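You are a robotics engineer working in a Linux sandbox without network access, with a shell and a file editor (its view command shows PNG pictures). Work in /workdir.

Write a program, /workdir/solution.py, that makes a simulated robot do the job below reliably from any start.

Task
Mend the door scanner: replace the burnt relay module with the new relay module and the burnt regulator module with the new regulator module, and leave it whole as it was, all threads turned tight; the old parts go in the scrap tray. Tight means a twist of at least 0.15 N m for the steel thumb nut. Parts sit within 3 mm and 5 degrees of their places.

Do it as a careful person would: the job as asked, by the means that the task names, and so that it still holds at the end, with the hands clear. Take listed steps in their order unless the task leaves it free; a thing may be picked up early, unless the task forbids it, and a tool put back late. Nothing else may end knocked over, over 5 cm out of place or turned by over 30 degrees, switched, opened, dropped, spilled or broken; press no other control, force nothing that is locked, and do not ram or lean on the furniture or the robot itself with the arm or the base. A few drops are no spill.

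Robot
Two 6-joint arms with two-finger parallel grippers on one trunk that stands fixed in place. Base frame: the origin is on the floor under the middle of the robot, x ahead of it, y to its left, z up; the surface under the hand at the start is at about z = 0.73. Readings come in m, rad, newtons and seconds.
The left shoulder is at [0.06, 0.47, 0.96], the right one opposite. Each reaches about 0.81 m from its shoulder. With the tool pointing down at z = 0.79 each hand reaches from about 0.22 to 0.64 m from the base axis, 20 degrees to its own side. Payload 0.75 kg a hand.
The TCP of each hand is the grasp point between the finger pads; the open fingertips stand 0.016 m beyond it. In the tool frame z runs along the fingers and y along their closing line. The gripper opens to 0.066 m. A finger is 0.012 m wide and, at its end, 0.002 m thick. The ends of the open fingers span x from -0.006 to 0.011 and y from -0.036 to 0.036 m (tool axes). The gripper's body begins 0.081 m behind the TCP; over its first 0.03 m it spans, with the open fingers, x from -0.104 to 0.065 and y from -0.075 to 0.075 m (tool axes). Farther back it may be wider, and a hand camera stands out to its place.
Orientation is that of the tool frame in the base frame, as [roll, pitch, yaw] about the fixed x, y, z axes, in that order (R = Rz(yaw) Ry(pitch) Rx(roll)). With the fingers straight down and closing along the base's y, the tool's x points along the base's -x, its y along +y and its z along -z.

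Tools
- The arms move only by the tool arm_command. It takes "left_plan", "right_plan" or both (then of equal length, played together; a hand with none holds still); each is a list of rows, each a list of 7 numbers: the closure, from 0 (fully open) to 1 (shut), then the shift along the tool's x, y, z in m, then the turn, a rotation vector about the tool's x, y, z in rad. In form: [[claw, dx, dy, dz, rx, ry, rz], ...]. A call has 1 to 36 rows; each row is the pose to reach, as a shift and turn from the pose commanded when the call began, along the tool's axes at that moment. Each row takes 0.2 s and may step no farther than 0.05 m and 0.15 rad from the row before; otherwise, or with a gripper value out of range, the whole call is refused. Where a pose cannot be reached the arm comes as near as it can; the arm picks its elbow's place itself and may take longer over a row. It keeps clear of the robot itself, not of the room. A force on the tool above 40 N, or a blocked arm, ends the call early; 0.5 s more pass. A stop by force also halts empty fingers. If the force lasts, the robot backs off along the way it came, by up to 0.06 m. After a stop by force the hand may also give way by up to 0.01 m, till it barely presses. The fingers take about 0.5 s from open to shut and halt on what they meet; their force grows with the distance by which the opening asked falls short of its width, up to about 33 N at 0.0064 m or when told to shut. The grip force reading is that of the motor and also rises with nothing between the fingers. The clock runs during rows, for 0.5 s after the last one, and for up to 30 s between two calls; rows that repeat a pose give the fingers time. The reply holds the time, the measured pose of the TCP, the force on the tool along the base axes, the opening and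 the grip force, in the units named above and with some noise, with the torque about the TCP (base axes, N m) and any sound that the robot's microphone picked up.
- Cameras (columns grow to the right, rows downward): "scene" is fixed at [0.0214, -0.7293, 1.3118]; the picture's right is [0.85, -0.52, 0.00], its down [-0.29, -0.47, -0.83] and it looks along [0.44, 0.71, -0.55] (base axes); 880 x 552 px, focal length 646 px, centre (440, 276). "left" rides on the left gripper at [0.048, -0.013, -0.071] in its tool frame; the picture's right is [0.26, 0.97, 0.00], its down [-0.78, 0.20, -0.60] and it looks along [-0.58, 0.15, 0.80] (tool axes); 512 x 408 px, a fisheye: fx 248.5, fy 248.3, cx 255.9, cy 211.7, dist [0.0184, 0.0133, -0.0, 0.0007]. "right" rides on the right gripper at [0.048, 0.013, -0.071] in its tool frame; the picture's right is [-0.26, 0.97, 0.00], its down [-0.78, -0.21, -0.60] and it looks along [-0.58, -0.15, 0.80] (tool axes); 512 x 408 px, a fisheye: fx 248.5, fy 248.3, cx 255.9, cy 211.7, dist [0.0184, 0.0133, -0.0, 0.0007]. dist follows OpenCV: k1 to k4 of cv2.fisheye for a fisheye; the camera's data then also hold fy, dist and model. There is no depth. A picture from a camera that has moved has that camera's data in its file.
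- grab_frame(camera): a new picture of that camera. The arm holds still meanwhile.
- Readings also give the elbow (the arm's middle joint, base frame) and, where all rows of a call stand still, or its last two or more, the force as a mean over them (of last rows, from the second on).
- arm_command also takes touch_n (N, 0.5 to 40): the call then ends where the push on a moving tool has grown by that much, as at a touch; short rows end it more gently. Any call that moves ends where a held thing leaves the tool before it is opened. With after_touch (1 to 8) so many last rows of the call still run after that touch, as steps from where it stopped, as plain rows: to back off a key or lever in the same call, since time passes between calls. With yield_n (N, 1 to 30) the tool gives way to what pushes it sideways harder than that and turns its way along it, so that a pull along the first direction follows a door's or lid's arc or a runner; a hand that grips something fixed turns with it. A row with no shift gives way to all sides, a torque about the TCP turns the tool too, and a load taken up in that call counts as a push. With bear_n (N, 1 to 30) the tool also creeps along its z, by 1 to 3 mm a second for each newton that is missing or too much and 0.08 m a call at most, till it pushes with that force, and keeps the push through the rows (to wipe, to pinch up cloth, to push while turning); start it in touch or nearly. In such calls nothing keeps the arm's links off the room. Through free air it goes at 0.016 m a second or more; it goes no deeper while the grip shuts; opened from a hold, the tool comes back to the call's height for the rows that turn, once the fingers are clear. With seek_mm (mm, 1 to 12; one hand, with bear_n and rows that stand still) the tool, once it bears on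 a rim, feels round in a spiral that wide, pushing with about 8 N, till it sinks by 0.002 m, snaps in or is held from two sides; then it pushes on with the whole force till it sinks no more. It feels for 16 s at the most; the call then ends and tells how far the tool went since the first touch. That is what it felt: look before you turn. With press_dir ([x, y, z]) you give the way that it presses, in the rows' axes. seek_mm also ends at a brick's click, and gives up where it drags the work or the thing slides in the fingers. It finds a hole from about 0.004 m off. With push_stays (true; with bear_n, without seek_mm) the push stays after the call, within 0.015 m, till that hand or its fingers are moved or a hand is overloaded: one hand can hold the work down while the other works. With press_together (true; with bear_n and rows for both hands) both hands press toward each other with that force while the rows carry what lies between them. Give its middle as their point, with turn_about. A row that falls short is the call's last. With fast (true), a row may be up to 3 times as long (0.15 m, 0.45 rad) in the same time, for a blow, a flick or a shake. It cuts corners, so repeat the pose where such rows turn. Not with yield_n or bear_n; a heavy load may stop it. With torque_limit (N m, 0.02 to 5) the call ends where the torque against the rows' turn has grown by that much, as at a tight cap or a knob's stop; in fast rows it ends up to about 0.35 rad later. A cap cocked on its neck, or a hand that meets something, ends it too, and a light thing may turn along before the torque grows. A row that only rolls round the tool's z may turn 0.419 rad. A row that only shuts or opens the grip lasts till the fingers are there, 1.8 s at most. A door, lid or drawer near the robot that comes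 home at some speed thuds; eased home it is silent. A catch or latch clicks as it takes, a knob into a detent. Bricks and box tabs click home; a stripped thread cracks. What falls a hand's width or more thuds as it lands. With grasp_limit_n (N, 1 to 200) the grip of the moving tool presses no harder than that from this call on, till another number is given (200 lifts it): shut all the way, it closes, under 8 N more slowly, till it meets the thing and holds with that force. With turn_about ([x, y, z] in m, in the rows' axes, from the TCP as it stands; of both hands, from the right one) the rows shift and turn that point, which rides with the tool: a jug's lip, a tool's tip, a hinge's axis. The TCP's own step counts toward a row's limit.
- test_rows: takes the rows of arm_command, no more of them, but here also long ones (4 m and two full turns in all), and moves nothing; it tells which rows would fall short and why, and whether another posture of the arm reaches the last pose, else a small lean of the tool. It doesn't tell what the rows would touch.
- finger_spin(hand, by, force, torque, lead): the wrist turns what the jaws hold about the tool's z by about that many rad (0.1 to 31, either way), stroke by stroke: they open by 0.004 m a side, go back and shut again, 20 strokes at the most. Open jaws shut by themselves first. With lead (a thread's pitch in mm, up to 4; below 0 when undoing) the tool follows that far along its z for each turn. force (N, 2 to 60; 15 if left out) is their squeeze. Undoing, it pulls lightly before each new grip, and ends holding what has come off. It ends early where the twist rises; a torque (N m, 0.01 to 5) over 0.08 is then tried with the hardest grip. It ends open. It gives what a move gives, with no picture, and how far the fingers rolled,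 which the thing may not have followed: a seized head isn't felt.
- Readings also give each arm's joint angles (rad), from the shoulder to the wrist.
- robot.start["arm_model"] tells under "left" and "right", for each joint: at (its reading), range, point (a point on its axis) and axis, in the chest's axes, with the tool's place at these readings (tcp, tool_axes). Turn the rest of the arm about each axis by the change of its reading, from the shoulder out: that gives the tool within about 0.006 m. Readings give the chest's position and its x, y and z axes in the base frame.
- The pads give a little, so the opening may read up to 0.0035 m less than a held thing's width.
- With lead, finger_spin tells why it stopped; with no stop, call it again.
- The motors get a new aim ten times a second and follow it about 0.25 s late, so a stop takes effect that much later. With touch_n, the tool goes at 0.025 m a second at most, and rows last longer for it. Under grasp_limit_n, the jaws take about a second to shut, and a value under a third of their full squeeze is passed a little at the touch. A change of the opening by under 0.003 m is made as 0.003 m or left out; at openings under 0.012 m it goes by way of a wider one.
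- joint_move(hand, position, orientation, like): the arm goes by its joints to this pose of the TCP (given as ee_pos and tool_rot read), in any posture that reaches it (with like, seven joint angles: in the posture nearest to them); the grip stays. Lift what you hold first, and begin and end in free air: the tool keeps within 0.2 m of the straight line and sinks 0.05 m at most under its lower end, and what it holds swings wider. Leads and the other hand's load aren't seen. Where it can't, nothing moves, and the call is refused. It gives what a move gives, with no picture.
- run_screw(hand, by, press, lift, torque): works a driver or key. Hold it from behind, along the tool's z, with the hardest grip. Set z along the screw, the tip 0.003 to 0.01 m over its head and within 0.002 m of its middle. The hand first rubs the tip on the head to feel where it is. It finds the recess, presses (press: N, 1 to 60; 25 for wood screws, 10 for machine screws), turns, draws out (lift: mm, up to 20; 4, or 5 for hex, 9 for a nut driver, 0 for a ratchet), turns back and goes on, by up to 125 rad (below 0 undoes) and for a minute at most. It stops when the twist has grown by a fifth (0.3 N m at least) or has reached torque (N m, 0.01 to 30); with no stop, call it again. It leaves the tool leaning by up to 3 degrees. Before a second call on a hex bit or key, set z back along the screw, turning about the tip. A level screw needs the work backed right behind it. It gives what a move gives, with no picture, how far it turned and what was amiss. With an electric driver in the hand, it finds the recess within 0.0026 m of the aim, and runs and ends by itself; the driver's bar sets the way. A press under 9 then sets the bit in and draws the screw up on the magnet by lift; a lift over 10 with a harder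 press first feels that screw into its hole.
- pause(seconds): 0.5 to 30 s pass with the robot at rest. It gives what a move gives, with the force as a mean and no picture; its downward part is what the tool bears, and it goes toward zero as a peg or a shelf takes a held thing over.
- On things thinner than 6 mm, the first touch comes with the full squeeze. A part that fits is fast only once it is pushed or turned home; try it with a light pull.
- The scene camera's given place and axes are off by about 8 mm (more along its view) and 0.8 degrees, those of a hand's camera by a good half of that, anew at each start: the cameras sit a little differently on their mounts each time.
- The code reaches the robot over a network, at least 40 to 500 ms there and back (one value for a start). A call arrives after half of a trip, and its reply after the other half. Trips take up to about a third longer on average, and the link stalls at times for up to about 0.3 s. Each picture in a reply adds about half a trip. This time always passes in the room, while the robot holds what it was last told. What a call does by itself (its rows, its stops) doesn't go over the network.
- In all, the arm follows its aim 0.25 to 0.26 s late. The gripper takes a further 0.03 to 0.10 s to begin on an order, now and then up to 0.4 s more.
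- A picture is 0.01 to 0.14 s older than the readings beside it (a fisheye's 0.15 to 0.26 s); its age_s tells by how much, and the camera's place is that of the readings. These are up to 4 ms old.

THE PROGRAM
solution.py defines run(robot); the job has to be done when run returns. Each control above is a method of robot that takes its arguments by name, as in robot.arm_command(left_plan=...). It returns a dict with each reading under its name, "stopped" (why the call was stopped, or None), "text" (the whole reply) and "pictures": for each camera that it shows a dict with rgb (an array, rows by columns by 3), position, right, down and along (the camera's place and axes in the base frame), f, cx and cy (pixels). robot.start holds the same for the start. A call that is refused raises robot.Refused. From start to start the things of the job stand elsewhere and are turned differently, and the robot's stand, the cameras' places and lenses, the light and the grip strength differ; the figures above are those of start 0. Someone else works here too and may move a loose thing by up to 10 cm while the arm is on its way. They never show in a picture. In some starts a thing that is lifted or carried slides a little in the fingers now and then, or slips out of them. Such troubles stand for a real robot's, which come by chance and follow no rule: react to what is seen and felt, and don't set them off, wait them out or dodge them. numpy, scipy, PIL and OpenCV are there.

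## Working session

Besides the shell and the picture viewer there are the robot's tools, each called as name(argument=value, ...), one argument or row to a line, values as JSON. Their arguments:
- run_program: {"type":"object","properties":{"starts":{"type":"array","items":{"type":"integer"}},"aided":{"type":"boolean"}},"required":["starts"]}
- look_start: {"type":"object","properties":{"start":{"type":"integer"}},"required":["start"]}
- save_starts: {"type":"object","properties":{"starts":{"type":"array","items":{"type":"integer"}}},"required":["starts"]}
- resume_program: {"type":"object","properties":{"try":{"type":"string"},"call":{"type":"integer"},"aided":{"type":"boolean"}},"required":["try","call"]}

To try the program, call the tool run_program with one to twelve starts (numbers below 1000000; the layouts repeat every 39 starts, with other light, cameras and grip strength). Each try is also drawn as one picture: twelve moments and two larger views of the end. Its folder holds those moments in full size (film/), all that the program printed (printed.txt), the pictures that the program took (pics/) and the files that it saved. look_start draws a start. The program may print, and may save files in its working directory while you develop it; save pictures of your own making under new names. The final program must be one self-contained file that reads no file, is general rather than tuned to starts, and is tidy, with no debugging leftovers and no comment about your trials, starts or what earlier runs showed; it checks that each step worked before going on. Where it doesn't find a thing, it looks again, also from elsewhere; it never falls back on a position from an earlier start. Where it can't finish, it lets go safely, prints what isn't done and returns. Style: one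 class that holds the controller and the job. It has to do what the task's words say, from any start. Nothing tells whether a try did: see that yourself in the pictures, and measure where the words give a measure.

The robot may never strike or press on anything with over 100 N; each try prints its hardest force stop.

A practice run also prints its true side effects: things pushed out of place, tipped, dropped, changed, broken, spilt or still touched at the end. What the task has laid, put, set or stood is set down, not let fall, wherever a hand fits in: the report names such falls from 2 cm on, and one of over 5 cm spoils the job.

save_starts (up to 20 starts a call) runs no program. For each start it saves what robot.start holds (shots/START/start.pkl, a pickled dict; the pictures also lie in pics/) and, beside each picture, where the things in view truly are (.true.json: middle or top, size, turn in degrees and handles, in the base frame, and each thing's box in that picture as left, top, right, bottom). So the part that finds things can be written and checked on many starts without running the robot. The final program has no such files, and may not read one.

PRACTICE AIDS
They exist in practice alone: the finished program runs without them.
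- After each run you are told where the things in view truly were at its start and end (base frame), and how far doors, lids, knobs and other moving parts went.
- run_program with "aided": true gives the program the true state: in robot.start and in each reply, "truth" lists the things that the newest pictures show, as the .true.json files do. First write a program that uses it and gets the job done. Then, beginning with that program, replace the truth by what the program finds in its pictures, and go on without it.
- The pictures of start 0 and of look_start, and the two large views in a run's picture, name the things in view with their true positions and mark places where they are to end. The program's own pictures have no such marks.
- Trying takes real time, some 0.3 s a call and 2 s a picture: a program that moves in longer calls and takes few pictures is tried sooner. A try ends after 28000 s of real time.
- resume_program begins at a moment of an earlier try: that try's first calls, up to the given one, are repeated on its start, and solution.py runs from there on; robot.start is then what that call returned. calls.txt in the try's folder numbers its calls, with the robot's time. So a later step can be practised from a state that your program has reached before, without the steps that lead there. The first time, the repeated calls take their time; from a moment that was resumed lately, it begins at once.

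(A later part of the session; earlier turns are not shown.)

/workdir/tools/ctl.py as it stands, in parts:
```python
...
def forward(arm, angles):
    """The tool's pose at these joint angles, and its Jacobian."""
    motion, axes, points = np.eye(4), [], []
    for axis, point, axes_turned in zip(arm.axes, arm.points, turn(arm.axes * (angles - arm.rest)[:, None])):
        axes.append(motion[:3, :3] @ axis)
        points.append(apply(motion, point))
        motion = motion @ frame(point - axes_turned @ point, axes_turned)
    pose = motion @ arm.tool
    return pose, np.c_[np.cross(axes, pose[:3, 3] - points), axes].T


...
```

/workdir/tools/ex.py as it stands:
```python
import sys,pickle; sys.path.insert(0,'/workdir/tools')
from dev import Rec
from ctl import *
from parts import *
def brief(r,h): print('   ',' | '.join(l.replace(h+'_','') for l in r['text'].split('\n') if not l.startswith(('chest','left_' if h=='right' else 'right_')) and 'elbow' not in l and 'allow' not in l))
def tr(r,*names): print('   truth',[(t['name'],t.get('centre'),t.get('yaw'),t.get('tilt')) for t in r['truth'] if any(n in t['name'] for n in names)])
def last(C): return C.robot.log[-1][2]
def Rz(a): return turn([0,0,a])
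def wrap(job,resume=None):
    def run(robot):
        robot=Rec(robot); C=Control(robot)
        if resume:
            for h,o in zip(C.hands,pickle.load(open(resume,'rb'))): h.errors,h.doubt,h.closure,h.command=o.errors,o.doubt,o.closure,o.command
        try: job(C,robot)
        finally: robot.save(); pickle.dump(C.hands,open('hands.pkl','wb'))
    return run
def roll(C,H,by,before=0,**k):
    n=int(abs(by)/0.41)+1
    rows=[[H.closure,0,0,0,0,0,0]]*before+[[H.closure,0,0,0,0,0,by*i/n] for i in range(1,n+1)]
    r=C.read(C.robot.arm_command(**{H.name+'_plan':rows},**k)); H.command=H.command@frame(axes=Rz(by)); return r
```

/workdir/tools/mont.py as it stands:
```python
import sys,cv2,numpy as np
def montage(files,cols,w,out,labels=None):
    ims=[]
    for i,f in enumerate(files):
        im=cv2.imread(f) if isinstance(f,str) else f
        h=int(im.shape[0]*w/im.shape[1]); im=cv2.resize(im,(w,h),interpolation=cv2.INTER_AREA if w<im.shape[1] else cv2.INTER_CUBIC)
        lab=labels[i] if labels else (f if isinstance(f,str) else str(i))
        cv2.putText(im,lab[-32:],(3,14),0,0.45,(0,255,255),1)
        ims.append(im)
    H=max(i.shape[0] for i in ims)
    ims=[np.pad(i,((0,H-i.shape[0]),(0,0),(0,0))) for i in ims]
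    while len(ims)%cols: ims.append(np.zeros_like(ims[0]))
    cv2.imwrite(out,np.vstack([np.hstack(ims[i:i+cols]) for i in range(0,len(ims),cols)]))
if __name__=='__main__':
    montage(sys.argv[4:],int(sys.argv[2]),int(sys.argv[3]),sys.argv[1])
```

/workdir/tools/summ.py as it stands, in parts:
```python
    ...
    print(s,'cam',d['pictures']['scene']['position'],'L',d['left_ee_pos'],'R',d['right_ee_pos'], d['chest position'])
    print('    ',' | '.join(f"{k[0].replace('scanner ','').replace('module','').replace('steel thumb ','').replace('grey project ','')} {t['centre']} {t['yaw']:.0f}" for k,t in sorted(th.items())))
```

```bash
cd /workdir; sed -n 9,34p runs/008_start2/printed.txt | sed 's/steel thumb //g; s/scanner back //; s/mean force[^|]*| //; s/joint angles/q/' | cut -c1-250; python3 tools/mont.py view/m1.png 3 600 $(ls runs/008_start2/pics/*right.png | sed -n 6,11p)
```

```text
    time_s: 28.5 | ee_pos: [0.4194, -0.1772, 0.8204] | tool_rot: [3.125, -0.005, 1.049] | wrist_force: [0.2, -0.3, -2.4] | wrist_torque: [0.05, -0.06, -0.03] | width: 0.036 | grip_force: 0.1 | q: [0.689, 0.559, 0.0, 1.585, -0.016, 0.986, 2.789]
stroke 0
    time_s: 29.7 | ee_pos: [0.4205, -0.1773, 0.8207] | tool_rot: [3.122, -0.007, 1.044] | wrist_force: [3.7, 1.2, 0.2] | wrist_torque: [0.0, 0.32, -0.01] | width: 0.0209 | grip_force: 33.3 | q: [0.689, 0.559, 0.0, 1.585, -0.019, 0.984, 2.796]
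    time_s: 33.2 | ee_pos: [0.4215, -0.1801, 0.8216] | tool_rot: [3.131, -0.014, 0.349] | wrist_force: [1.7, 0.8, 0.0] | wrist_torque: [-0.29, 0.14, 0.01] | width: 0.0209 | grip_force: 33.4 | q: [0.682, 0.555, 0.0, 1.587, -0.019, 0.988, -2.798]
   truth [('nut', [0.419, -0.05, 0.808], -90.0, 0), ('nut', [0.419, -0.182, 0.809], -130.0, 0), ('plate', [0.419, -0.116, 0.777], -90.0, 0)]
stroke 1
    time_s: 39.8 | ee_pos: [0.4213, -0.1778, 0.8231] | tool_rot: [3.124, -0.01, 1.037] | wrist_force: [1.5, 0.3, 0.9] | wrist_torque: [0.01, -0.02, 0.01] | width: 0.0209 | grip_force: 33.0 | q: [0.686, 0.553, 0.0, 1.585, -0.016, 0.986, 2.798]
    time_s: 43.2 | ee_pos: [0.4224, -0.1814, 0.8238] | tool_rot: [3.129, -0.019, 0.349] | wrist_force: [2.4, -0.4, -0.5] | wrist_torque: [0.07, 0.02, 0.02] | width: 0.0209 | grip_force: 33.1 | q: [0.681, 0.55, 0.0, 1.588, -0.023, 0.988, -2.798]
   truth [('nut', [0.418, -0.052, 0.808], -90.0, 0), ('nut', [0.418, -0.184, 0.81], -168.0, 0), ('plate', [0.418, -0.118, 0.777], -90.0, 0)]
stroke 2
    time_s: 50.1 | ee_pos: [0.4213, -0.1773, 0.8253] | tool_rot: [3.121, -0.014, 1.042] | wrist_force: [4.0, 3.3, 0.1] | wrist_torque: [-0.08, 0.03, 0.01] | width: 0.0191 | grip_force: 33.1 | q: [0.688, 0.548, 0.0, 1.587, -0.017, 0.986, 2.796]
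    time_s: 52.1 | ee_pos: [0.4132, -0.169, 0.8269] | tool_rot: [3.135, 0.019, 2.965] | wrist_force: [-0.5, -0.2, -0.7] | wrist_torque: [0.06, -0.14, 0.03] | width: 0.0 | grip_force: 25.3 | q: [0.71, 0.545, 0.0, 1.585, -0.01, 0.995, 0.89] | stopped i
   truth [('nut', [0.418, -0.053, 0.808], -90.0, 0), ('nut', [0.418, -0.185, 0.81], -156.0, 0), ('plate', [0.418, -0.119, 0.776], -90.0, 0)]
stroke 3
    time_s: 57.2 | ee_pos: [0.4152, -0.1699, 0.8281] | tool_rot: [3.136, -0.023, 0.789] | wrist_force: [0.6, 0.2, -0.9] | wrist_torque: [0.07, -0.11, 0.04] | width: 0.0 | grip_force: 25.2 | q: [0.703, 0.541, 0.0, 1.587, -0.003, 0.99, 3.058]
    time_s: 60.8 | ee_pos: [0.4142, -0.1698, 0.8279] | tool_rot: [-3.133, -0.018, 0.103] | wrist_force: [1.5, 1.4, -0.6] | wrist_torque: [0.03, -0.06, 0.02] | width: 0.0 | grip_force: 24.9 | q: [0.703, 0.541, 0.0, 1.587, -0.003, 0.993, -2.539]
   truth [('nut', [0.42, -0.056, 0.808], -92.0, 0), ('nut', [0.416, -0.188, 0.81], -142.0, 0), ('plate', [0.418, -0.122, 0.776], -92.0, 0)]
stroke 4
    time_s: 67.5 | ee_pos: [0.415, -0.1681, 0.8313] | tool_rot: [3.138, -0.028, 0.789] | wrist_force: [-2.2, -0.6, 0.6] | wrist_torque: [0.08, -0.15, -0.04] | width: 0.0 | grip_force: 25.8 | q: [0.705, 0.536, 0.0, 1.585, -0.002, 0.991, 3.058]
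    time_s: 70.9 | ee_pos: [0.4148, -0.1689, 0.8307] | tool_rot: [-3.128, -0.024, 0.096] | wrist_force: [1.8, 2.2, 0.8] | wrist_torque: [-0.11, 0.15, -0.01] | width: 0.0 | grip_force: 25.2 | q: [0.705, 0.536, 0.0, 1.587, -0.003, 0.991, -2.532]
   truth [('nut', [0.427, -0.064, 0.808], -96.0, 0), ('nut', [0.414, -0.195, 0.81], -36.0, 0), ('plate', [0.42, -0.129, 0.776], -96.0, 0)]
stroke 5
    time_s: 77.6 | ee_pos: [0.4159, -0.1684, 0.8328] | tool_rot: [3.138, -0.03, 0.787] | wrist_force: [-0.6, -0.7, 1.7] | wrist_torque: [0.02, -0.09, 0.0] | width: 0.0 | grip_force: 26.1 | q: [0.703, 0.532, 0.0, 1.583, -0.002, 0.995, 3.058]
    time_s: 81.0 | ee_pos: [0.4149, -0.1697, 0.8319] | tool_rot: [-3.129, -0.021, 0.094] | wrist_force: [-0.4, 0.0, 0.5] | wrist_torque: [0.12, -0.1, 0.0] | width: 0.0 | grip_force: 25.7 | q: [0.703, 0.534, 0.0, 1.587, -0.003, 0.997, -2.532]
   truth [('nut', [0.427, -0.065, 0.808], -96.0, 0), ('nut', [0.414, -0.197, 0.81], 50.0, 0), ('plate', [0.42, -0.131, 0.776], -96.0, 0)]
    time_s: 82.3 | ee_pos: [0.4108, -0.1735, 0.8352] | tool_rot: [3.136, 0.005, 0.099] | wrist_force: [1.2, 2.1, -3.2] | wrist_torque: [0.06, -0.09, -0.04] | width: 0.0 | grip_force: 25.7 | q: [0.703, 0.531, 0.0, 1.58, -0.003, 1.038, -2.536]
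```

View /workdir/view/m1.png

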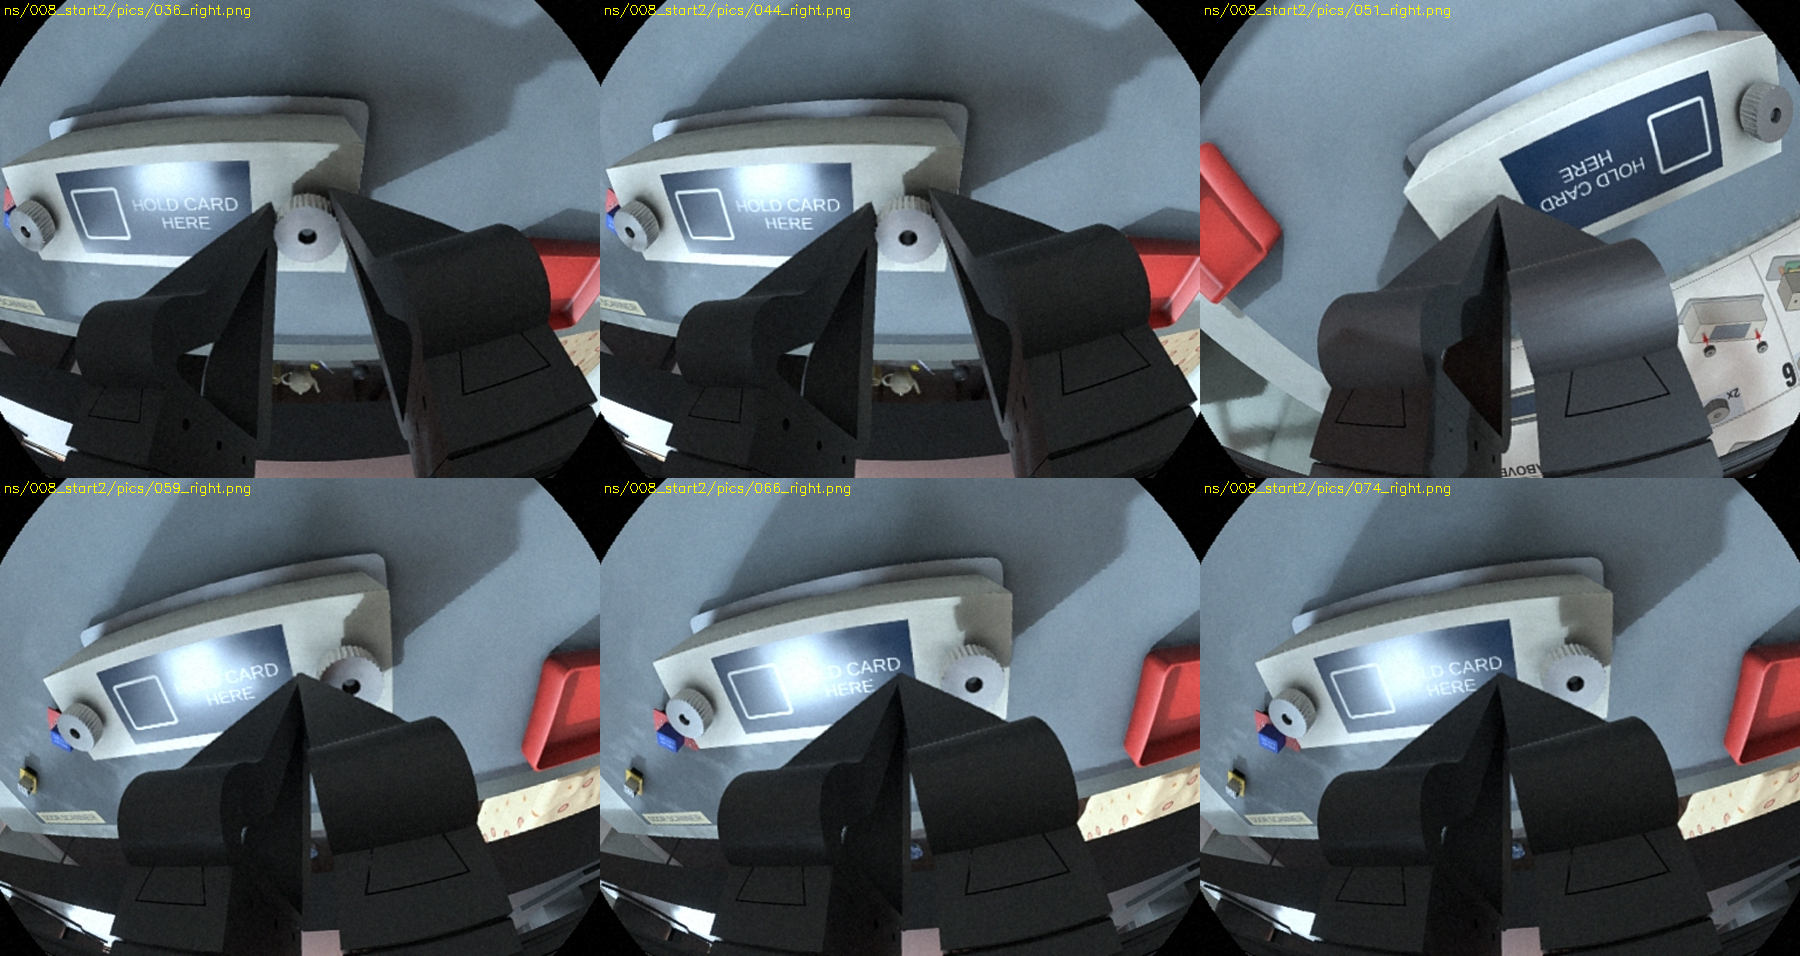

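```bash
cd /workdir && ls && wc -l tools/*.py solution.py && ls runs
```

```text
pics
runs
shots
solution.py
start0
tools
view
  222 tools/ctl.py
   50 tools/dbg.py
   41 tools/dev.py
   20 tools/ex.py
   63 tools/fingerba.py
  265 tools/geo.py
   29 tools/kin.py
   15 tools/mont.py
    5 tools/parts.py
   10 tools/summ.py
   33 tools/vis.py
   30 solution.py
  783 total
002_start1
004_start0
005_start2
006_start13
006_start2
006_start5
007_start2
008_start2
```

```bash
cd /workdir && cat tools/geo.py
```

```text
import cv2
import numpy as np
from scipy.spatial.transform import Rotation

MM = 0.001


def turn(vector):
    return Rotation.from_rotvec(vector).as_matrix()


def turn_of(matrix):
    return Rotation.from_matrix(matrix[:3, :3]).as_rotvec()


def frame(place=(0, 0, 0), axes=np.eye(3)):
    pose = np.eye(4)
    pose[:3, :3], pose[:3, 3] = axes, place
    return pose


def inverse(pose):
    return frame(-pose[:3, :3].T @ pose[:3, 3], pose[:3, :3].T)


def apply(pose, points):
    return np.asarray(points) @ pose[:3, :3].T + pose[:3, 3]


def unit(vectors):
    return vectors / (np.linalg.norm(vectors, axis=-1, keepdims=True) + 1e-12)


def nudge(step, pivot):
    """The motion that turns by step[3:] about the pivot and shifts by step[:3]."""
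    axes = turn(step[3:])
    return frame(pivot + step[:3] - axes @ pivot, axes)


def project(lens, points):
    """Pixels of points given in the camera's frame."""
    side = np.hypot(points[:, 0], points[:, 1]) + 1e-12
    angle = np.arctan2(side, points[:, 2])
    if lens.get("model") == "fisheye":
        radius = angle * np.polyval([*lens["dist"][::-1], 1], angle ** 2)
    else:
        radius = np.tan(np.minimum(angle, 1.5))
    return points[:, :2] * (radius / side)[:, None] * [lens["f"], lens.get("fy", lens["f"])] + [lens["cx"], lens["cy"]]


def rays(lens, pixels):
    """Unit rays in the camera's frame through pixels."""
    flat = (np.asarray(pixels, float) - [lens["cx"], lens["cy"]]) / [lens["f"], lens.get("fy", lens["f"])]
    radius = np.linalg.norm(flat, axis=1) + 1e-12
    angle = np.arctan(radius)
    if lens.get("model") == "fisheye":
        for _ in range(8):
            angle = radius / np.polyval([*lens["dist"][::-1], 1], angle ** 2)
    return np.c_[flat * (np.sin(angle) / radius)[:, None], np.cos(angle)]


def block(x, y, across, along, foot, top, colour, weight=1):
    return [0, *(MM * np.array([x, y, (foot + top) / 2, across / 2, along / 2, (top - foot) / 2])), *colour, weight]


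def disc(x, y, diameter, foot, top, colour, weight=1):
    return [1, *block(x, y, diameter, diameter, foot, top, colour, weight)[1:]]


def cast(eye, directions, bodies, ground=(110, 125, 140)):
    """Depth, colour and face number of what rays meet first among bodies [(solids, pose), ...]."""
    count = len(directions)
    depth, colour, face = np.full(count, np.inf), np.tile(np.array(ground, float), (count, 1)), np.full(count, -1)
    for number, (solids, pose) in enumerate(bodies):
        origin = (apply(inverse(pose), eye) - solids[:, 1:4])[None]
        way = (directions @ pose[:3, :3] + 1e-12)[:, None]
        middle, half = -origin / way, solids[:, 4:7] / np.abs(way)
        near, far = middle - half, middle + half
        round_ = solids[:, 0] == 1
        flat = (way[..., :2] ** 2).sum(-1)
        closest = -(origin[:, round_, :2] * way[..., :2]).sum(-1) / flat
        chord = closest ** 2 - ((origin[:, round_, :2] ** 2).sum(-1) - solids[round_, 4] ** 2) / flat
        chord = np.where(chord > 0, np.sqrt(np.abs(chord)), -1)
        near[:, round_, :2], far[:, round_, :2] = (closest - chord)[..., None], (closest + chord)[..., None]
        enter = near.max(-1)
        enter[(enter > far.min(-1)) | (enter < 0)] = np.inf
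        first, each = enter.argmin(1), np.arange(count)
        side, nearer = near[each, first].argmax(-1), enter[each, first] < depth
        depth[nearer] = enter[each, first][nearer]
        colour[nearer] = (solids[first, 7:10] * np.where(side == 2, 1, 0.7)[:, None])[nearer]
        face[nearer] = (1000 * number + 3 * first + side)[nearer]
    return depth, colour, face


def outline(solids, eye, spacing):
    """Points, tangents and solid numbers along the edges of solids, as seen from an eye in their frame."""
    points, tangents, owners = [], [], []
    for number, solid in enumerate(solids):
        middle, half = solid[1:4], solid[4:7]
        if not solid[10]:
            continue
        step = spacing * np.linalg.norm(middle - eye)
        levels = (1, -1) if half[2] > 0.3 * MM else (1,)
        lines = []
        if solid[0]:
            angle = np.linspace(0, 2 * np.pi, max(10, int(2 * np.pi * half[0] / step)), endpoint=False)
            ring = np.c_[np.cos(angle), np.sin(angle), 0 * angle]
            for level in levels:
                points.append(middle + half * (ring + [0, 0, level]))
                tangents.append(np.cross([0, 0, 1], ring))
            towards = eye - middle
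            spread = np.arccos(min(1, half[0] / np.hypot(*towards[:2])))
            for angle in np.arctan2(towards[1], towards[0]) + np.array([-spread, spread]):
                lines.append(([np.cos(angle), np.sin(angle), 0], 2))
        else:
            for a in (-1, 1):
                lines += [([0, a, level], 0) for level in levels] + [([a, 0, level], 1) for level in levels]
                lines += [([a, b, 0], 2) for b in (-1, 1)]
        for corner, axis in lines:
            count = min(int(2 * half[axis] / step + 0.3), 40)
            if count:
                along = (np.arange(count) + 0.7) / (count + 0.4) * 2 - 1
                points.append(middle + half * (corner + along[:, None] * np.eye(3)[axis]))
                tangents.append(np.tile(np.eye(3)[axis], (count, 1)))
        owners += [number] * (sum(map(len, points)) - len(owners))
    return np.vstack(points), np.vstack(tangents), np.array(owners)


def tone(rgb):
    """Log colours, with brightness counting less than hue so that shadows matter little."""
    logs = np.log(np.asarray(rgb, np.float32) + 12)
    return logs - 0.6 * logs.mean(-1, keepdims=True)


def sample(image, pixels):
    pixels = pixels.astype(np.float32)
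    return cv2.remap(image, pixels[..., 0], pixels[..., 1], cv2.INTER_LINEAR, borderMode=cv2.BORDER_REPLICATE)


def edges_seen(view, bodies, others, spacing=0.016):
    """The bodies' edge points that the view should show, with the change of tone expected across each."""
    eye, into = view.pose[:3, 3], inverse(view.pose)
    points, tangents, owners, weights = [], [], [], []
    for number, (solids, pose) in enumerate(bodies):
        point, tangent, owner = outline(solids, apply(inverse(pose), eye), spacing)
        points.append(apply(pose, point))
        tangents.append(tangent @ pose[:3, :3].T)
        owners.append(1000 * number + 3 * owner)
        weights.append(solids[owner, 10])
    points, tangents, owners, weights = (np.concatenate(each) for each in (points, tangents, owners, weights))
    pixels = project(view.lens, apply(into, points))
    along = project(view.lens, apply(into, points + MM * tangents)) - pixels
    normals = unit(along[:, ::-1] * [1, -1])
    reach = np.linalg.norm(points - eye, axis=1)
    keep = (sample(view.clear, pixels[None])[0] > 0) & (np.linalg.norm(along, axis=1) * reach > 0.06)
    points, pixels, normals, owners, weights, reach = (each[keep] for each in (points, pixels, normals, owners, weights, reach))
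    offsets = np.array([-2.2, -0.15, 0.15, 2.2])[:, None, None]
    directions = rays(view.lens, (pixels + offsets * normals).reshape(-1, 2)) @ view.pose[:3, :3].T
    depth, colour, face = cast(eye, directions, bodies + others)
    depth, colour, face = depth.reshape(4, -1), colour.reshape(4, -1, 3), face.reshape(4, -1)
    own = ((face >= owners) & (face < owners + 3) & (np.abs(depth - reach) < 2 * MM))[1:3].any(0)
    change = tone(colour[2]) - tone(colour[1])
    alone = np.abs(colour[[0, 3]] - colour[[1, 2]]).max((0, 2)) < 1
    keep = own & (face[1] != face[2]) & (np.linalg.norm(change, axis=1) > 0.05)
    return dict(points=points[keep], normals=normals[keep], change=change[keep], owners=owners[keep],
                weights=(weights * np.where(alone, 1, 0.3))[keep])


def slopes(view, edges, motion, pivot):
    """Pixels of the moved edge points, and how they shift with each part of a further nudge."""
    into, points = inverse(view.pose), apply(motion, edges["points"])
    pixels = project(view.lens, apply(into, points))
    shifted = [project(view.lens, apply(into @ nudge(step, pivot), points)) for step in 1e-5 * np.eye(6)]
    return pixels, (np.stack(shifted, -1) - pixels[..., None]) / 1e-5


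def measure(view, edges, pixels, span):
    """How far along its normal each edge lies from its pixel, and how clearly it shows."""
    steps = np.arange(-span - 2, span + 2.1, 0.5)
    normals, each = edges["normals"], np.arange(len(pixels))
    line = pixels[:, None] + steps[:, None] * normals[:, None]
    aside = normals[:, None, ::-1] * [1, -1]
    profile = sum(sample(view.rgb, line + k * aside) for k in (-1, 0, 1)) / 3
    tones, size = tone(profile), np.linalg.norm(edges["change"], axis=1, keepdims=True)
    change = tones[:, 4:] - tones[:, :-4]
    response = np.einsum("nsc,nc->ns", change, unit(edges["change"]))
    match = response / (np.linalg.norm(change, axis=2) + 1e-6)
    peak = (response[:, 1:-1] >= response[:, :-2]) & (response[:, 1:-1] >= response[:, 2:])
    clarity = (np.clip(response / (0.03 + 0.35 * size), 0, 1) * np.clip(2 * match - 0.5, 0, 1))[:, 1:-1] * peak
    best = (clarity * np.exp(-0.5 * (steps[3:-3] / span) ** 2)).argmax(1)
    around = np.clip(best[:, None] + 3 + np.arange(-5, 6), 0, len(steps) - 1)
    local = profile[each[:, None], around]
    rise = np.einsum("nsc,nc->ns", np.diff(local, axis=1), unit(local[:, 8] - local[:, 2]))
    rise = np.clip(rise - 0.3 * rise.max(1, keepdims=True), 0, None) ** 2
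    offset = steps[best + 3] + (rise * (np.arange(-4.5, 5) / 2)).sum(1) / (rise.sum(1) + 1e-9)
    return offset, clarity[each, best]


def search(views, edges, pivot, root, rng):
    """The nudge, among those that the spread allows, that lays the edges best on the pictures."""
    laid = [slopes(view, seen, np.eye(4), pivot) for view, seen in zip(views, edges)]
    width = max(np.sqrt(((slope @ root) ** 2).sum((1, 2)).mean()) for _, slope in laid)
    best, scale = np.zeros((1, 6)), 1.0
    while width * scale > 1.2:
        blur = np.clip(width * scale / 5, 1, 3)
        tries = best[rng.integers(len(best), size=1500)] + scale * rng.normal(size=(1500, 6))
        tries[:len(best)] = best
        score = 0
        for view, seen, (pixels, slope) in zip(views, edges, laid):
            few = rng.permutation(len(pixels))[:250]
            smooth = cv2.GaussianBlur(tone(view.rgb), (0, 0), blur)
            spots = pixels[few] + np.einsum("nij,tj->tni", slope[few], tries @ root.T)
            across = (0.7 + blur) * seen["normals"][few]
            change = sample(smooth, spots + across) - sample(smooth, spots - across)
            size = np.linalg.norm(seen["change"][few], axis=1)
            response = np.einsum("tnc,nc->tn", change, unit(seen["change"][few])) / (0.03 + 0.5 * size)
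            score = score + np.clip(response, -0.2, 1) @ seen["weights"][few] / seen["weights"][few].sum() / len(views)
        best = tries[np.argsort(0.004 * (tries ** 2).sum(1) - score)[:15]]
        scale *= 0.55
    return root @ best[0]


def edges_of(bodies, others=()):
    """What fit needs to know of bodies that move as one among others."""
    return lambda view, motion: edges_seen(view, [(solids, motion @ pose) for solids, pose in bodies], list(others))


def fit(views, model, pivot, root):
    """Move a model till its edges lie on the views' pictures.

    root is a square root of the covariance of the nudge about the pivot. Returns the motion, the share of
    the edges found in place, and the covariance that is left.
    """
    motion, rng = np.eye(4), np.random.default_rng(0)

    def seen():
        pairs = [(view, model(view, motion)) for view in views]
        return [pair for pair in pairs if len(pair[1]["points"]) >= 8]

    pairs = seen()
    if pairs:
        motion = nudge(search(*zip(*pairs), pivot, root, rng), pivot)
    for spans in ((4, 3, 3), (2.5, 2, 2)):
        pairs, start = seen(), inverse(motion)
        if not pairs:
            return np.eye(4), 0.0, root @ root.T
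        for span in spans:
            rows, offsets, weights, found = [], [], [], []
            for view, edges in pairs:
                pixels, slope = slopes(view, edges, motion @ start, apply(motion, pivot))
                offset, clarity = measure(view, edges, pixels, span)
                rows.append(np.einsum("ni,nij->nj", edges["normals"], slope) @ root)
                offsets.append(offset)
                weights.append(edges["weights"])
                found.append(clarity)
            rows, offsets, weights, found = (np.concatenate(each) for each in (rows, offsets, weights, found))
            gone = np.linalg.solve(root, np.r_[apply(motion, pivot) - pivot, turn_of(motion)])
            step = np.zeros(6)
            for _ in range(5):
                near = found / (1 + ((offsets - rows @ step) / (0.35 * span)) ** 2) ** 2
                normal = (rows.T * near * weights) @ rows + np.eye(6)
                step = np.linalg.solve(normal, (rows.T * near * weights) @ offsets - gone)
            motion = nudge(root @ step, apply(motion, pivot)) @ motion
    share = (weights * found * (np.abs(offsets - rows @ step) < 1)).sum() / weights.sum()
    return motion, share, root @ np.linalg.inv(normal) @ root.T
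```

```bash
cd /workdir && cat tools/ctl.py
```

```text
from types import SimpleNamespace
from geo import *

UP = np.array([0.0, 0.0, 1.0])
DOWN = np.diag([-1.0, 1.0, -1.0])
JOINTS = [0, 1, 3, 4, 5, 6]
OPEN = 0.066
MOUNTS = {"left": frame((0.048, -0.0128, -0.0708), turn((-0.544, -0.4188, 1.2642))),
          "right": frame((0.048, 0.0128, -0.0708), turn((-0.4485, -0.5824, 1.7594)))}
FINGER_EDGES = MM * np.array([[(6, 0.1, 16.4), (0.4, 0, 16.2)], [(-2.7, 0.3, 13.1), (-21.2, 5.4, -38.9)],
                              [(16.4, 18, -23.1), (8.8, 2.8, 13.7)]])
FINGER_HULLS = [MM * np.array([(9, 0, 17), (9, 2, 17), (-2, 0, 17), (-25, 6, -50), (19, 23, -35), (19, 4, -35)]),
                MM * np.array([(x, y, z) for x, z in ((18, -24), (25, -33), (24, -46), (10, -78), (-24, -78), (-24, -50))
                               for y in (3, 30)])]
SPREAD = np.array([0.01] * 3 + [0.004, 0.004, 0.05] + [0.02] * 3 + [0.04] * 3 + [0.02] * 4 + [0.004, 0.003, 0.005] + [0.005] * 3)
WOBBLE = np.array([0.0004] * 3 + [0.003] * 3)


def difference(goal, pose):
    """The shift and turn, in the outer frame's axes, that lead from a pose to a goal."""
    return np.r_[goal[:3, 3] - pose[:3, 3], turn_of(goal[:3, :3] @ pose[:3, :3].T)]


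def moved(pose, shift=(0, 0, 0), twist=(0, 0, 0)):
    return nudge(np.r_[shift, twist], pose[:3, 3]) @ pose


def forward(arm, angles):
    """The tool's pose at these joint angles, and its Jacobian."""
    motion, axes, points = np.eye(4), [], []
    for axis, point, axes_turned in zip(arm.axes, arm.points, turn(arm.axes * (angles - arm.rest)[:, None])):
        axes.append(motion[:3, :3] @ axis)
        points.append(apply(motion, point))
        motion = motion @ frame(point - axes_turned @ point, axes_turned)
    pose = motion @ arm.tool
    return pose, np.c_[np.cross(axes, pose[:3, 3] - points), axes].T


def solve(arm, goal, angles):
    """Joint angles near the given ones that bring the tool nearest to a goal."""
    for _ in range(40):
        pose, slope = forward(arm, angles)
        step = np.linalg.solve(slope.T @ slope + 1e-5 * np.eye(6), slope.T @ difference(goal, pose))
        angles = angles + step * min(1, 0.4 / (np.abs(step).max() + 1e-12))
        angles[2] = max(angles[2], 0.22)
        if np.abs(step).max() < 1e-5:
            break
    return angles


def true_pose(arm, angles, errors):
    """The tool's pose in the job's frame, given the errors of the stand and of the joints' zeros and their sag."""
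    pose, slope = forward(arm, angles)
    lever = slope[2] + np.cross(slope[3:].T, -0.1 * pose[:3, 2])[:, 2]
    sag = np.r_[0, errors[12:16] * lever[1:5], 0]
    return nudge(errors[:6], np.array([0.45, 0, 0.78])) @ forward(arm, angles + errors[6:12] + sag)[0]


def mount(hand, errors):
    return moved(MOUNTS[hand.name], errors[16:19], errors[19:22])


def finger_edges(width):
    """What fit needs to know of the fingers' outline, in the tool's frame."""
    def model(view, motion):
        points, tangents = [], []
        for side in (1, -1):
            for (first, last), count in zip(FINGER_EDGES * [1, side, 1] + [0, side * width / 2, 0], (5, 22, 18)):
                points.append(np.linspace(first, last, count))
                tangents.append(np.tile(side * unit(first - last), (count, 1)))
        into = inverse(view.pose) @ motion
        points, tangents = np.vstack(points), np.vstack(tangents)
        along = project(view.lens, apply(into, points + MM * tangents)) - project(view.lens, apply(into, points))
        change = np.tile(tone([130, 135, 140]) - tone([45, 45, 45]), (len(points), 1))
        return dict(points=apply(motion, points), normals=unit(along[:, ::-1] * [1, -1]), change=change,
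                    weights=np.ones(len(points)))
    return model


class Control:
    def __init__(self, robot):
        self.robot = robot
        self.hands = [self.new_hand(name) for name in ("left", "right")]
        self.read(robot.start)
        for hand in self.hands:
            hand.command = hand.reading

    # Readings and calibration

    def new_hand(self, name):
        start = self.robot.start
        model, chest = start["arm_model"][name], frame(start["chest position"], np.array(start["chest axes"]).T)
        tool = frame(model["tcp"], Rotation.from_matrix(np.array(model["tool_axes"]).T).as_matrix())
        arm = SimpleNamespace(rest=np.array(model["at"])[JOINTS], limits=np.array(model["range"])[JOINTS],
                              points=apply(chest, np.array(model["point"])[JOINTS]), tool=chest @ tool,
                              axes=unit(np.array(model["axis"])[JOINTS] @ chest[:3, :3].T))
        return SimpleNamespace(name=name, arm=arm, errors=np.zeros(22), doubt=np.diag(SPREAD ** 2), closure=0.0,
                               side=np.sign(arm.points[0, 1]))

    def read(self, reply):
        for hand in self.hands:
            place, angles, joints, force, torque, hand.width = (reply[f"{hand.name}_{key}"] for key in (
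                "ee_pos", "tool_rot", "joint angles", "wrist_force", "wrist_torque", "width"))
            hand.reading = frame(place, Rotation.from_euler("xyz", angles).as_matrix())
            hand.force, hand.torque = np.array(reply.get(f"{hand.name}_mean force", force)), np.array(torque)
            hand.angles = self.refined(hand, hand.reading, np.array(joints)[JOINTS])
        self.reply = reply
        return reply

    @staticmethod
    def refined(hand, reading, angles):
        """Joint angles that agree best with both the joints' and the tool's readings."""
        pose, slope = forward(hand.arm, angles)
        weights = np.array([100, 100, 100, 2, 2, 2])
        return angles + np.linalg.solve((slope.T * weights) @ slope + 0.3 * np.eye(6),
                                        (slope.T * weights) @ difference(reading, pose))

    def pose(self, hand):
        return true_pose(hand.arm, hand.angles, hand.errors)

    def view_of(self, picture, hand=None):
        axes = Rotation.from_matrix(np.array([picture["right"], picture["down"], picture["along"]]).T).as_matrix()
        rgb = picture["rgb"].astype(np.float32)
        view = SimpleNamespace(rgb=rgb, lens=picture, pose=frame(picture["position"], axes),
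                               clear=np.pad(np.ones((len(rgb) - 8, rgb.shape[1] - 8), np.uint8), 4))
        if hand:
            view.angles = self.refined(hand, view.pose @ inverse(MOUNTS[hand.name]), hand.angles)
            view.tool = true_pose(hand.arm, view.angles, hand.errors)
            view.pose = view.tool @ mount(hand, hand.errors)
            rows, columns = np.indices(view.clear.shape)
            view.clear[np.hypot(columns - picture["cx"], rows - picture["cy"]) > 1.09 * picture["f"]] = 0
            for side in (1, -1):
                for hull in FINGER_HULLS:
                    corners = apply(inverse(mount(hand, hand.errors)), (hull + [0, hand.width / 2, 0]) * [1, side, 1])
                    dense = np.linspace(corners[:, None], corners[None], 6).reshape(-1, 3)
                    shape = cv2.convexHull(project(picture, dense).round().astype(np.int32))
                    cv2.fillConvexPoly(view.clear, shape, 0)
                    cv2.polylines(view.clear, [shape], True, 0, 5)
        return view

    def look(self, hand):
        return self.view_of(self.robot.grab_frame(camera=hand.name)["pictures"][hand.name], hand)

    def learn(self, hand, view, camera, model, wobble, least):
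        """Correct the hand's errors so that camera(errors) lays the model's edges on the view's picture."""
        view.pose = camera(hand.errors)
        slope = np.array([difference(camera(hand.errors + step), view.pose) for step in 1e-5 * np.eye(22)]).T / 1e-5
        spread = slope @ hand.doubt @ slope.T + np.diag(wobble ** 2)
        motion, share, left = fit([view], model, view.pose[:3, 3], np.linalg.cholesky(spread))
        if share >= least:
            gain = hand.doubt @ slope.T @ np.linalg.inv(spread)
            hand.errors = hand.errors + gain @ difference(inverse(motion) @ view.pose, view.pose)
            hand.doubt = hand.doubt - gain @ (spread - left) @ gain.T
            view.pose = inverse(motion) @ view.pose
        return share

    def learn_fingers(self, hand, view):
        return self.learn(hand, view, lambda errors: mount(hand, errors), finger_edges(hand.width), 0.2 * WOBBLE, 0.6)

    def learn_place(self, hand, view, bodies, others=()):
        share = self.learn(hand, view, lambda errors: true_pose(hand.arm, view.angles, errors) @ mount(hand, errors),
                           edges_of(bodies, others), WOBBLE, 0.35)
        view.tool = view.pose @ inverse(mount(hand, hand.errors))
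        return share

    # Motion

    def angles_for(self, hand, goal, angles=None):
        """The joint readings at which the tool truly has this pose."""
        angles = hand.angles if angles is None else angles
        for _ in range(3):
            told = forward(hand.arm, angles)[0]
            aim = goal @ inverse(true_pose(hand.arm, angles, hand.errors)) @ told
            angles = solve(hand.arm, aim, angles)
        return angles

    def told(self, hand, goal):
        return forward(hand.arm, self.angles_for(hand, goal))[0]

    def send(self, hand, commands, **options):
        """Run the hand through these commanded poses, a row each."""
        steps = [inverse(hand.command) @ command for command in commands]
        rows = [[float(value) for value in (hand.closure, *step[:3, 3], *turn_of(step))] for step in steps]
        reply = self.read(self.robot.arm_command(**{f"{hand.name}_plan": rows}, **options))
        hand.command = hand.reading if reply["stopped"] else commands[-1]
        return reply

    def glide(self, hand, command, pace=0.03, rests=0, **options):
        step = difference(command, hand.command)
        count = int(max(np.linalg.norm(step[:3]) / pace, np.linalg.norm(step[3:]) / 0.14)) + 1
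        commands = [moved(hand.command, *np.split(step * share, 2)) for share in np.arange(1, count + 1) / count]
        commands += [command] * rests
        for first in range(0, len(commands), 36):
            reply = self.send(hand, commands[first:first + 36], **options)
            if reply["stopped"]:
                break
        return reply

    def go(self, hand, goal, **options):
        return self.glide(hand, self.told(hand, goal), **options)

    def jump(self, hand, goal):
        angles = self.angles_for(hand, goal)
        command = forward(hand.arm, angles)[0]
        self.read(self.robot.joint_move(hand=hand.name, position=command[:3, 3].tolist(), like=np.insert(angles, 2, 0).tolist(),
                                        orientation=Rotation.from_matrix(command[:3, :3]).as_euler("xyz").tolist()))
        hand.command = command

    def settle(self, hand, goal, near=0.001, tries=8):
        angles = self.angles_for(hand, goal)
        target = forward(hand.arm, angles)[0]
        self.glide(hand, moved(target, 0.003 * UP))
        for n in range(tries):
            miss = difference(target, hand.reading)
            if np.linalg.norm(miss[:2]) < near and abs(miss[2]) < 2 * near:
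                break
            self.glide(hand, moved(hand.command, miss[:3], miss[3:]))
        print("settled", n, np.round(difference(target, hand.reading) * 1e3, 1))

    def grip(self, hand, width, **options):
        hand.closure = float(np.clip(1 - width / OPEN, 0, 1))
        return self.send(hand, [hand.command] * 2, **options)
```

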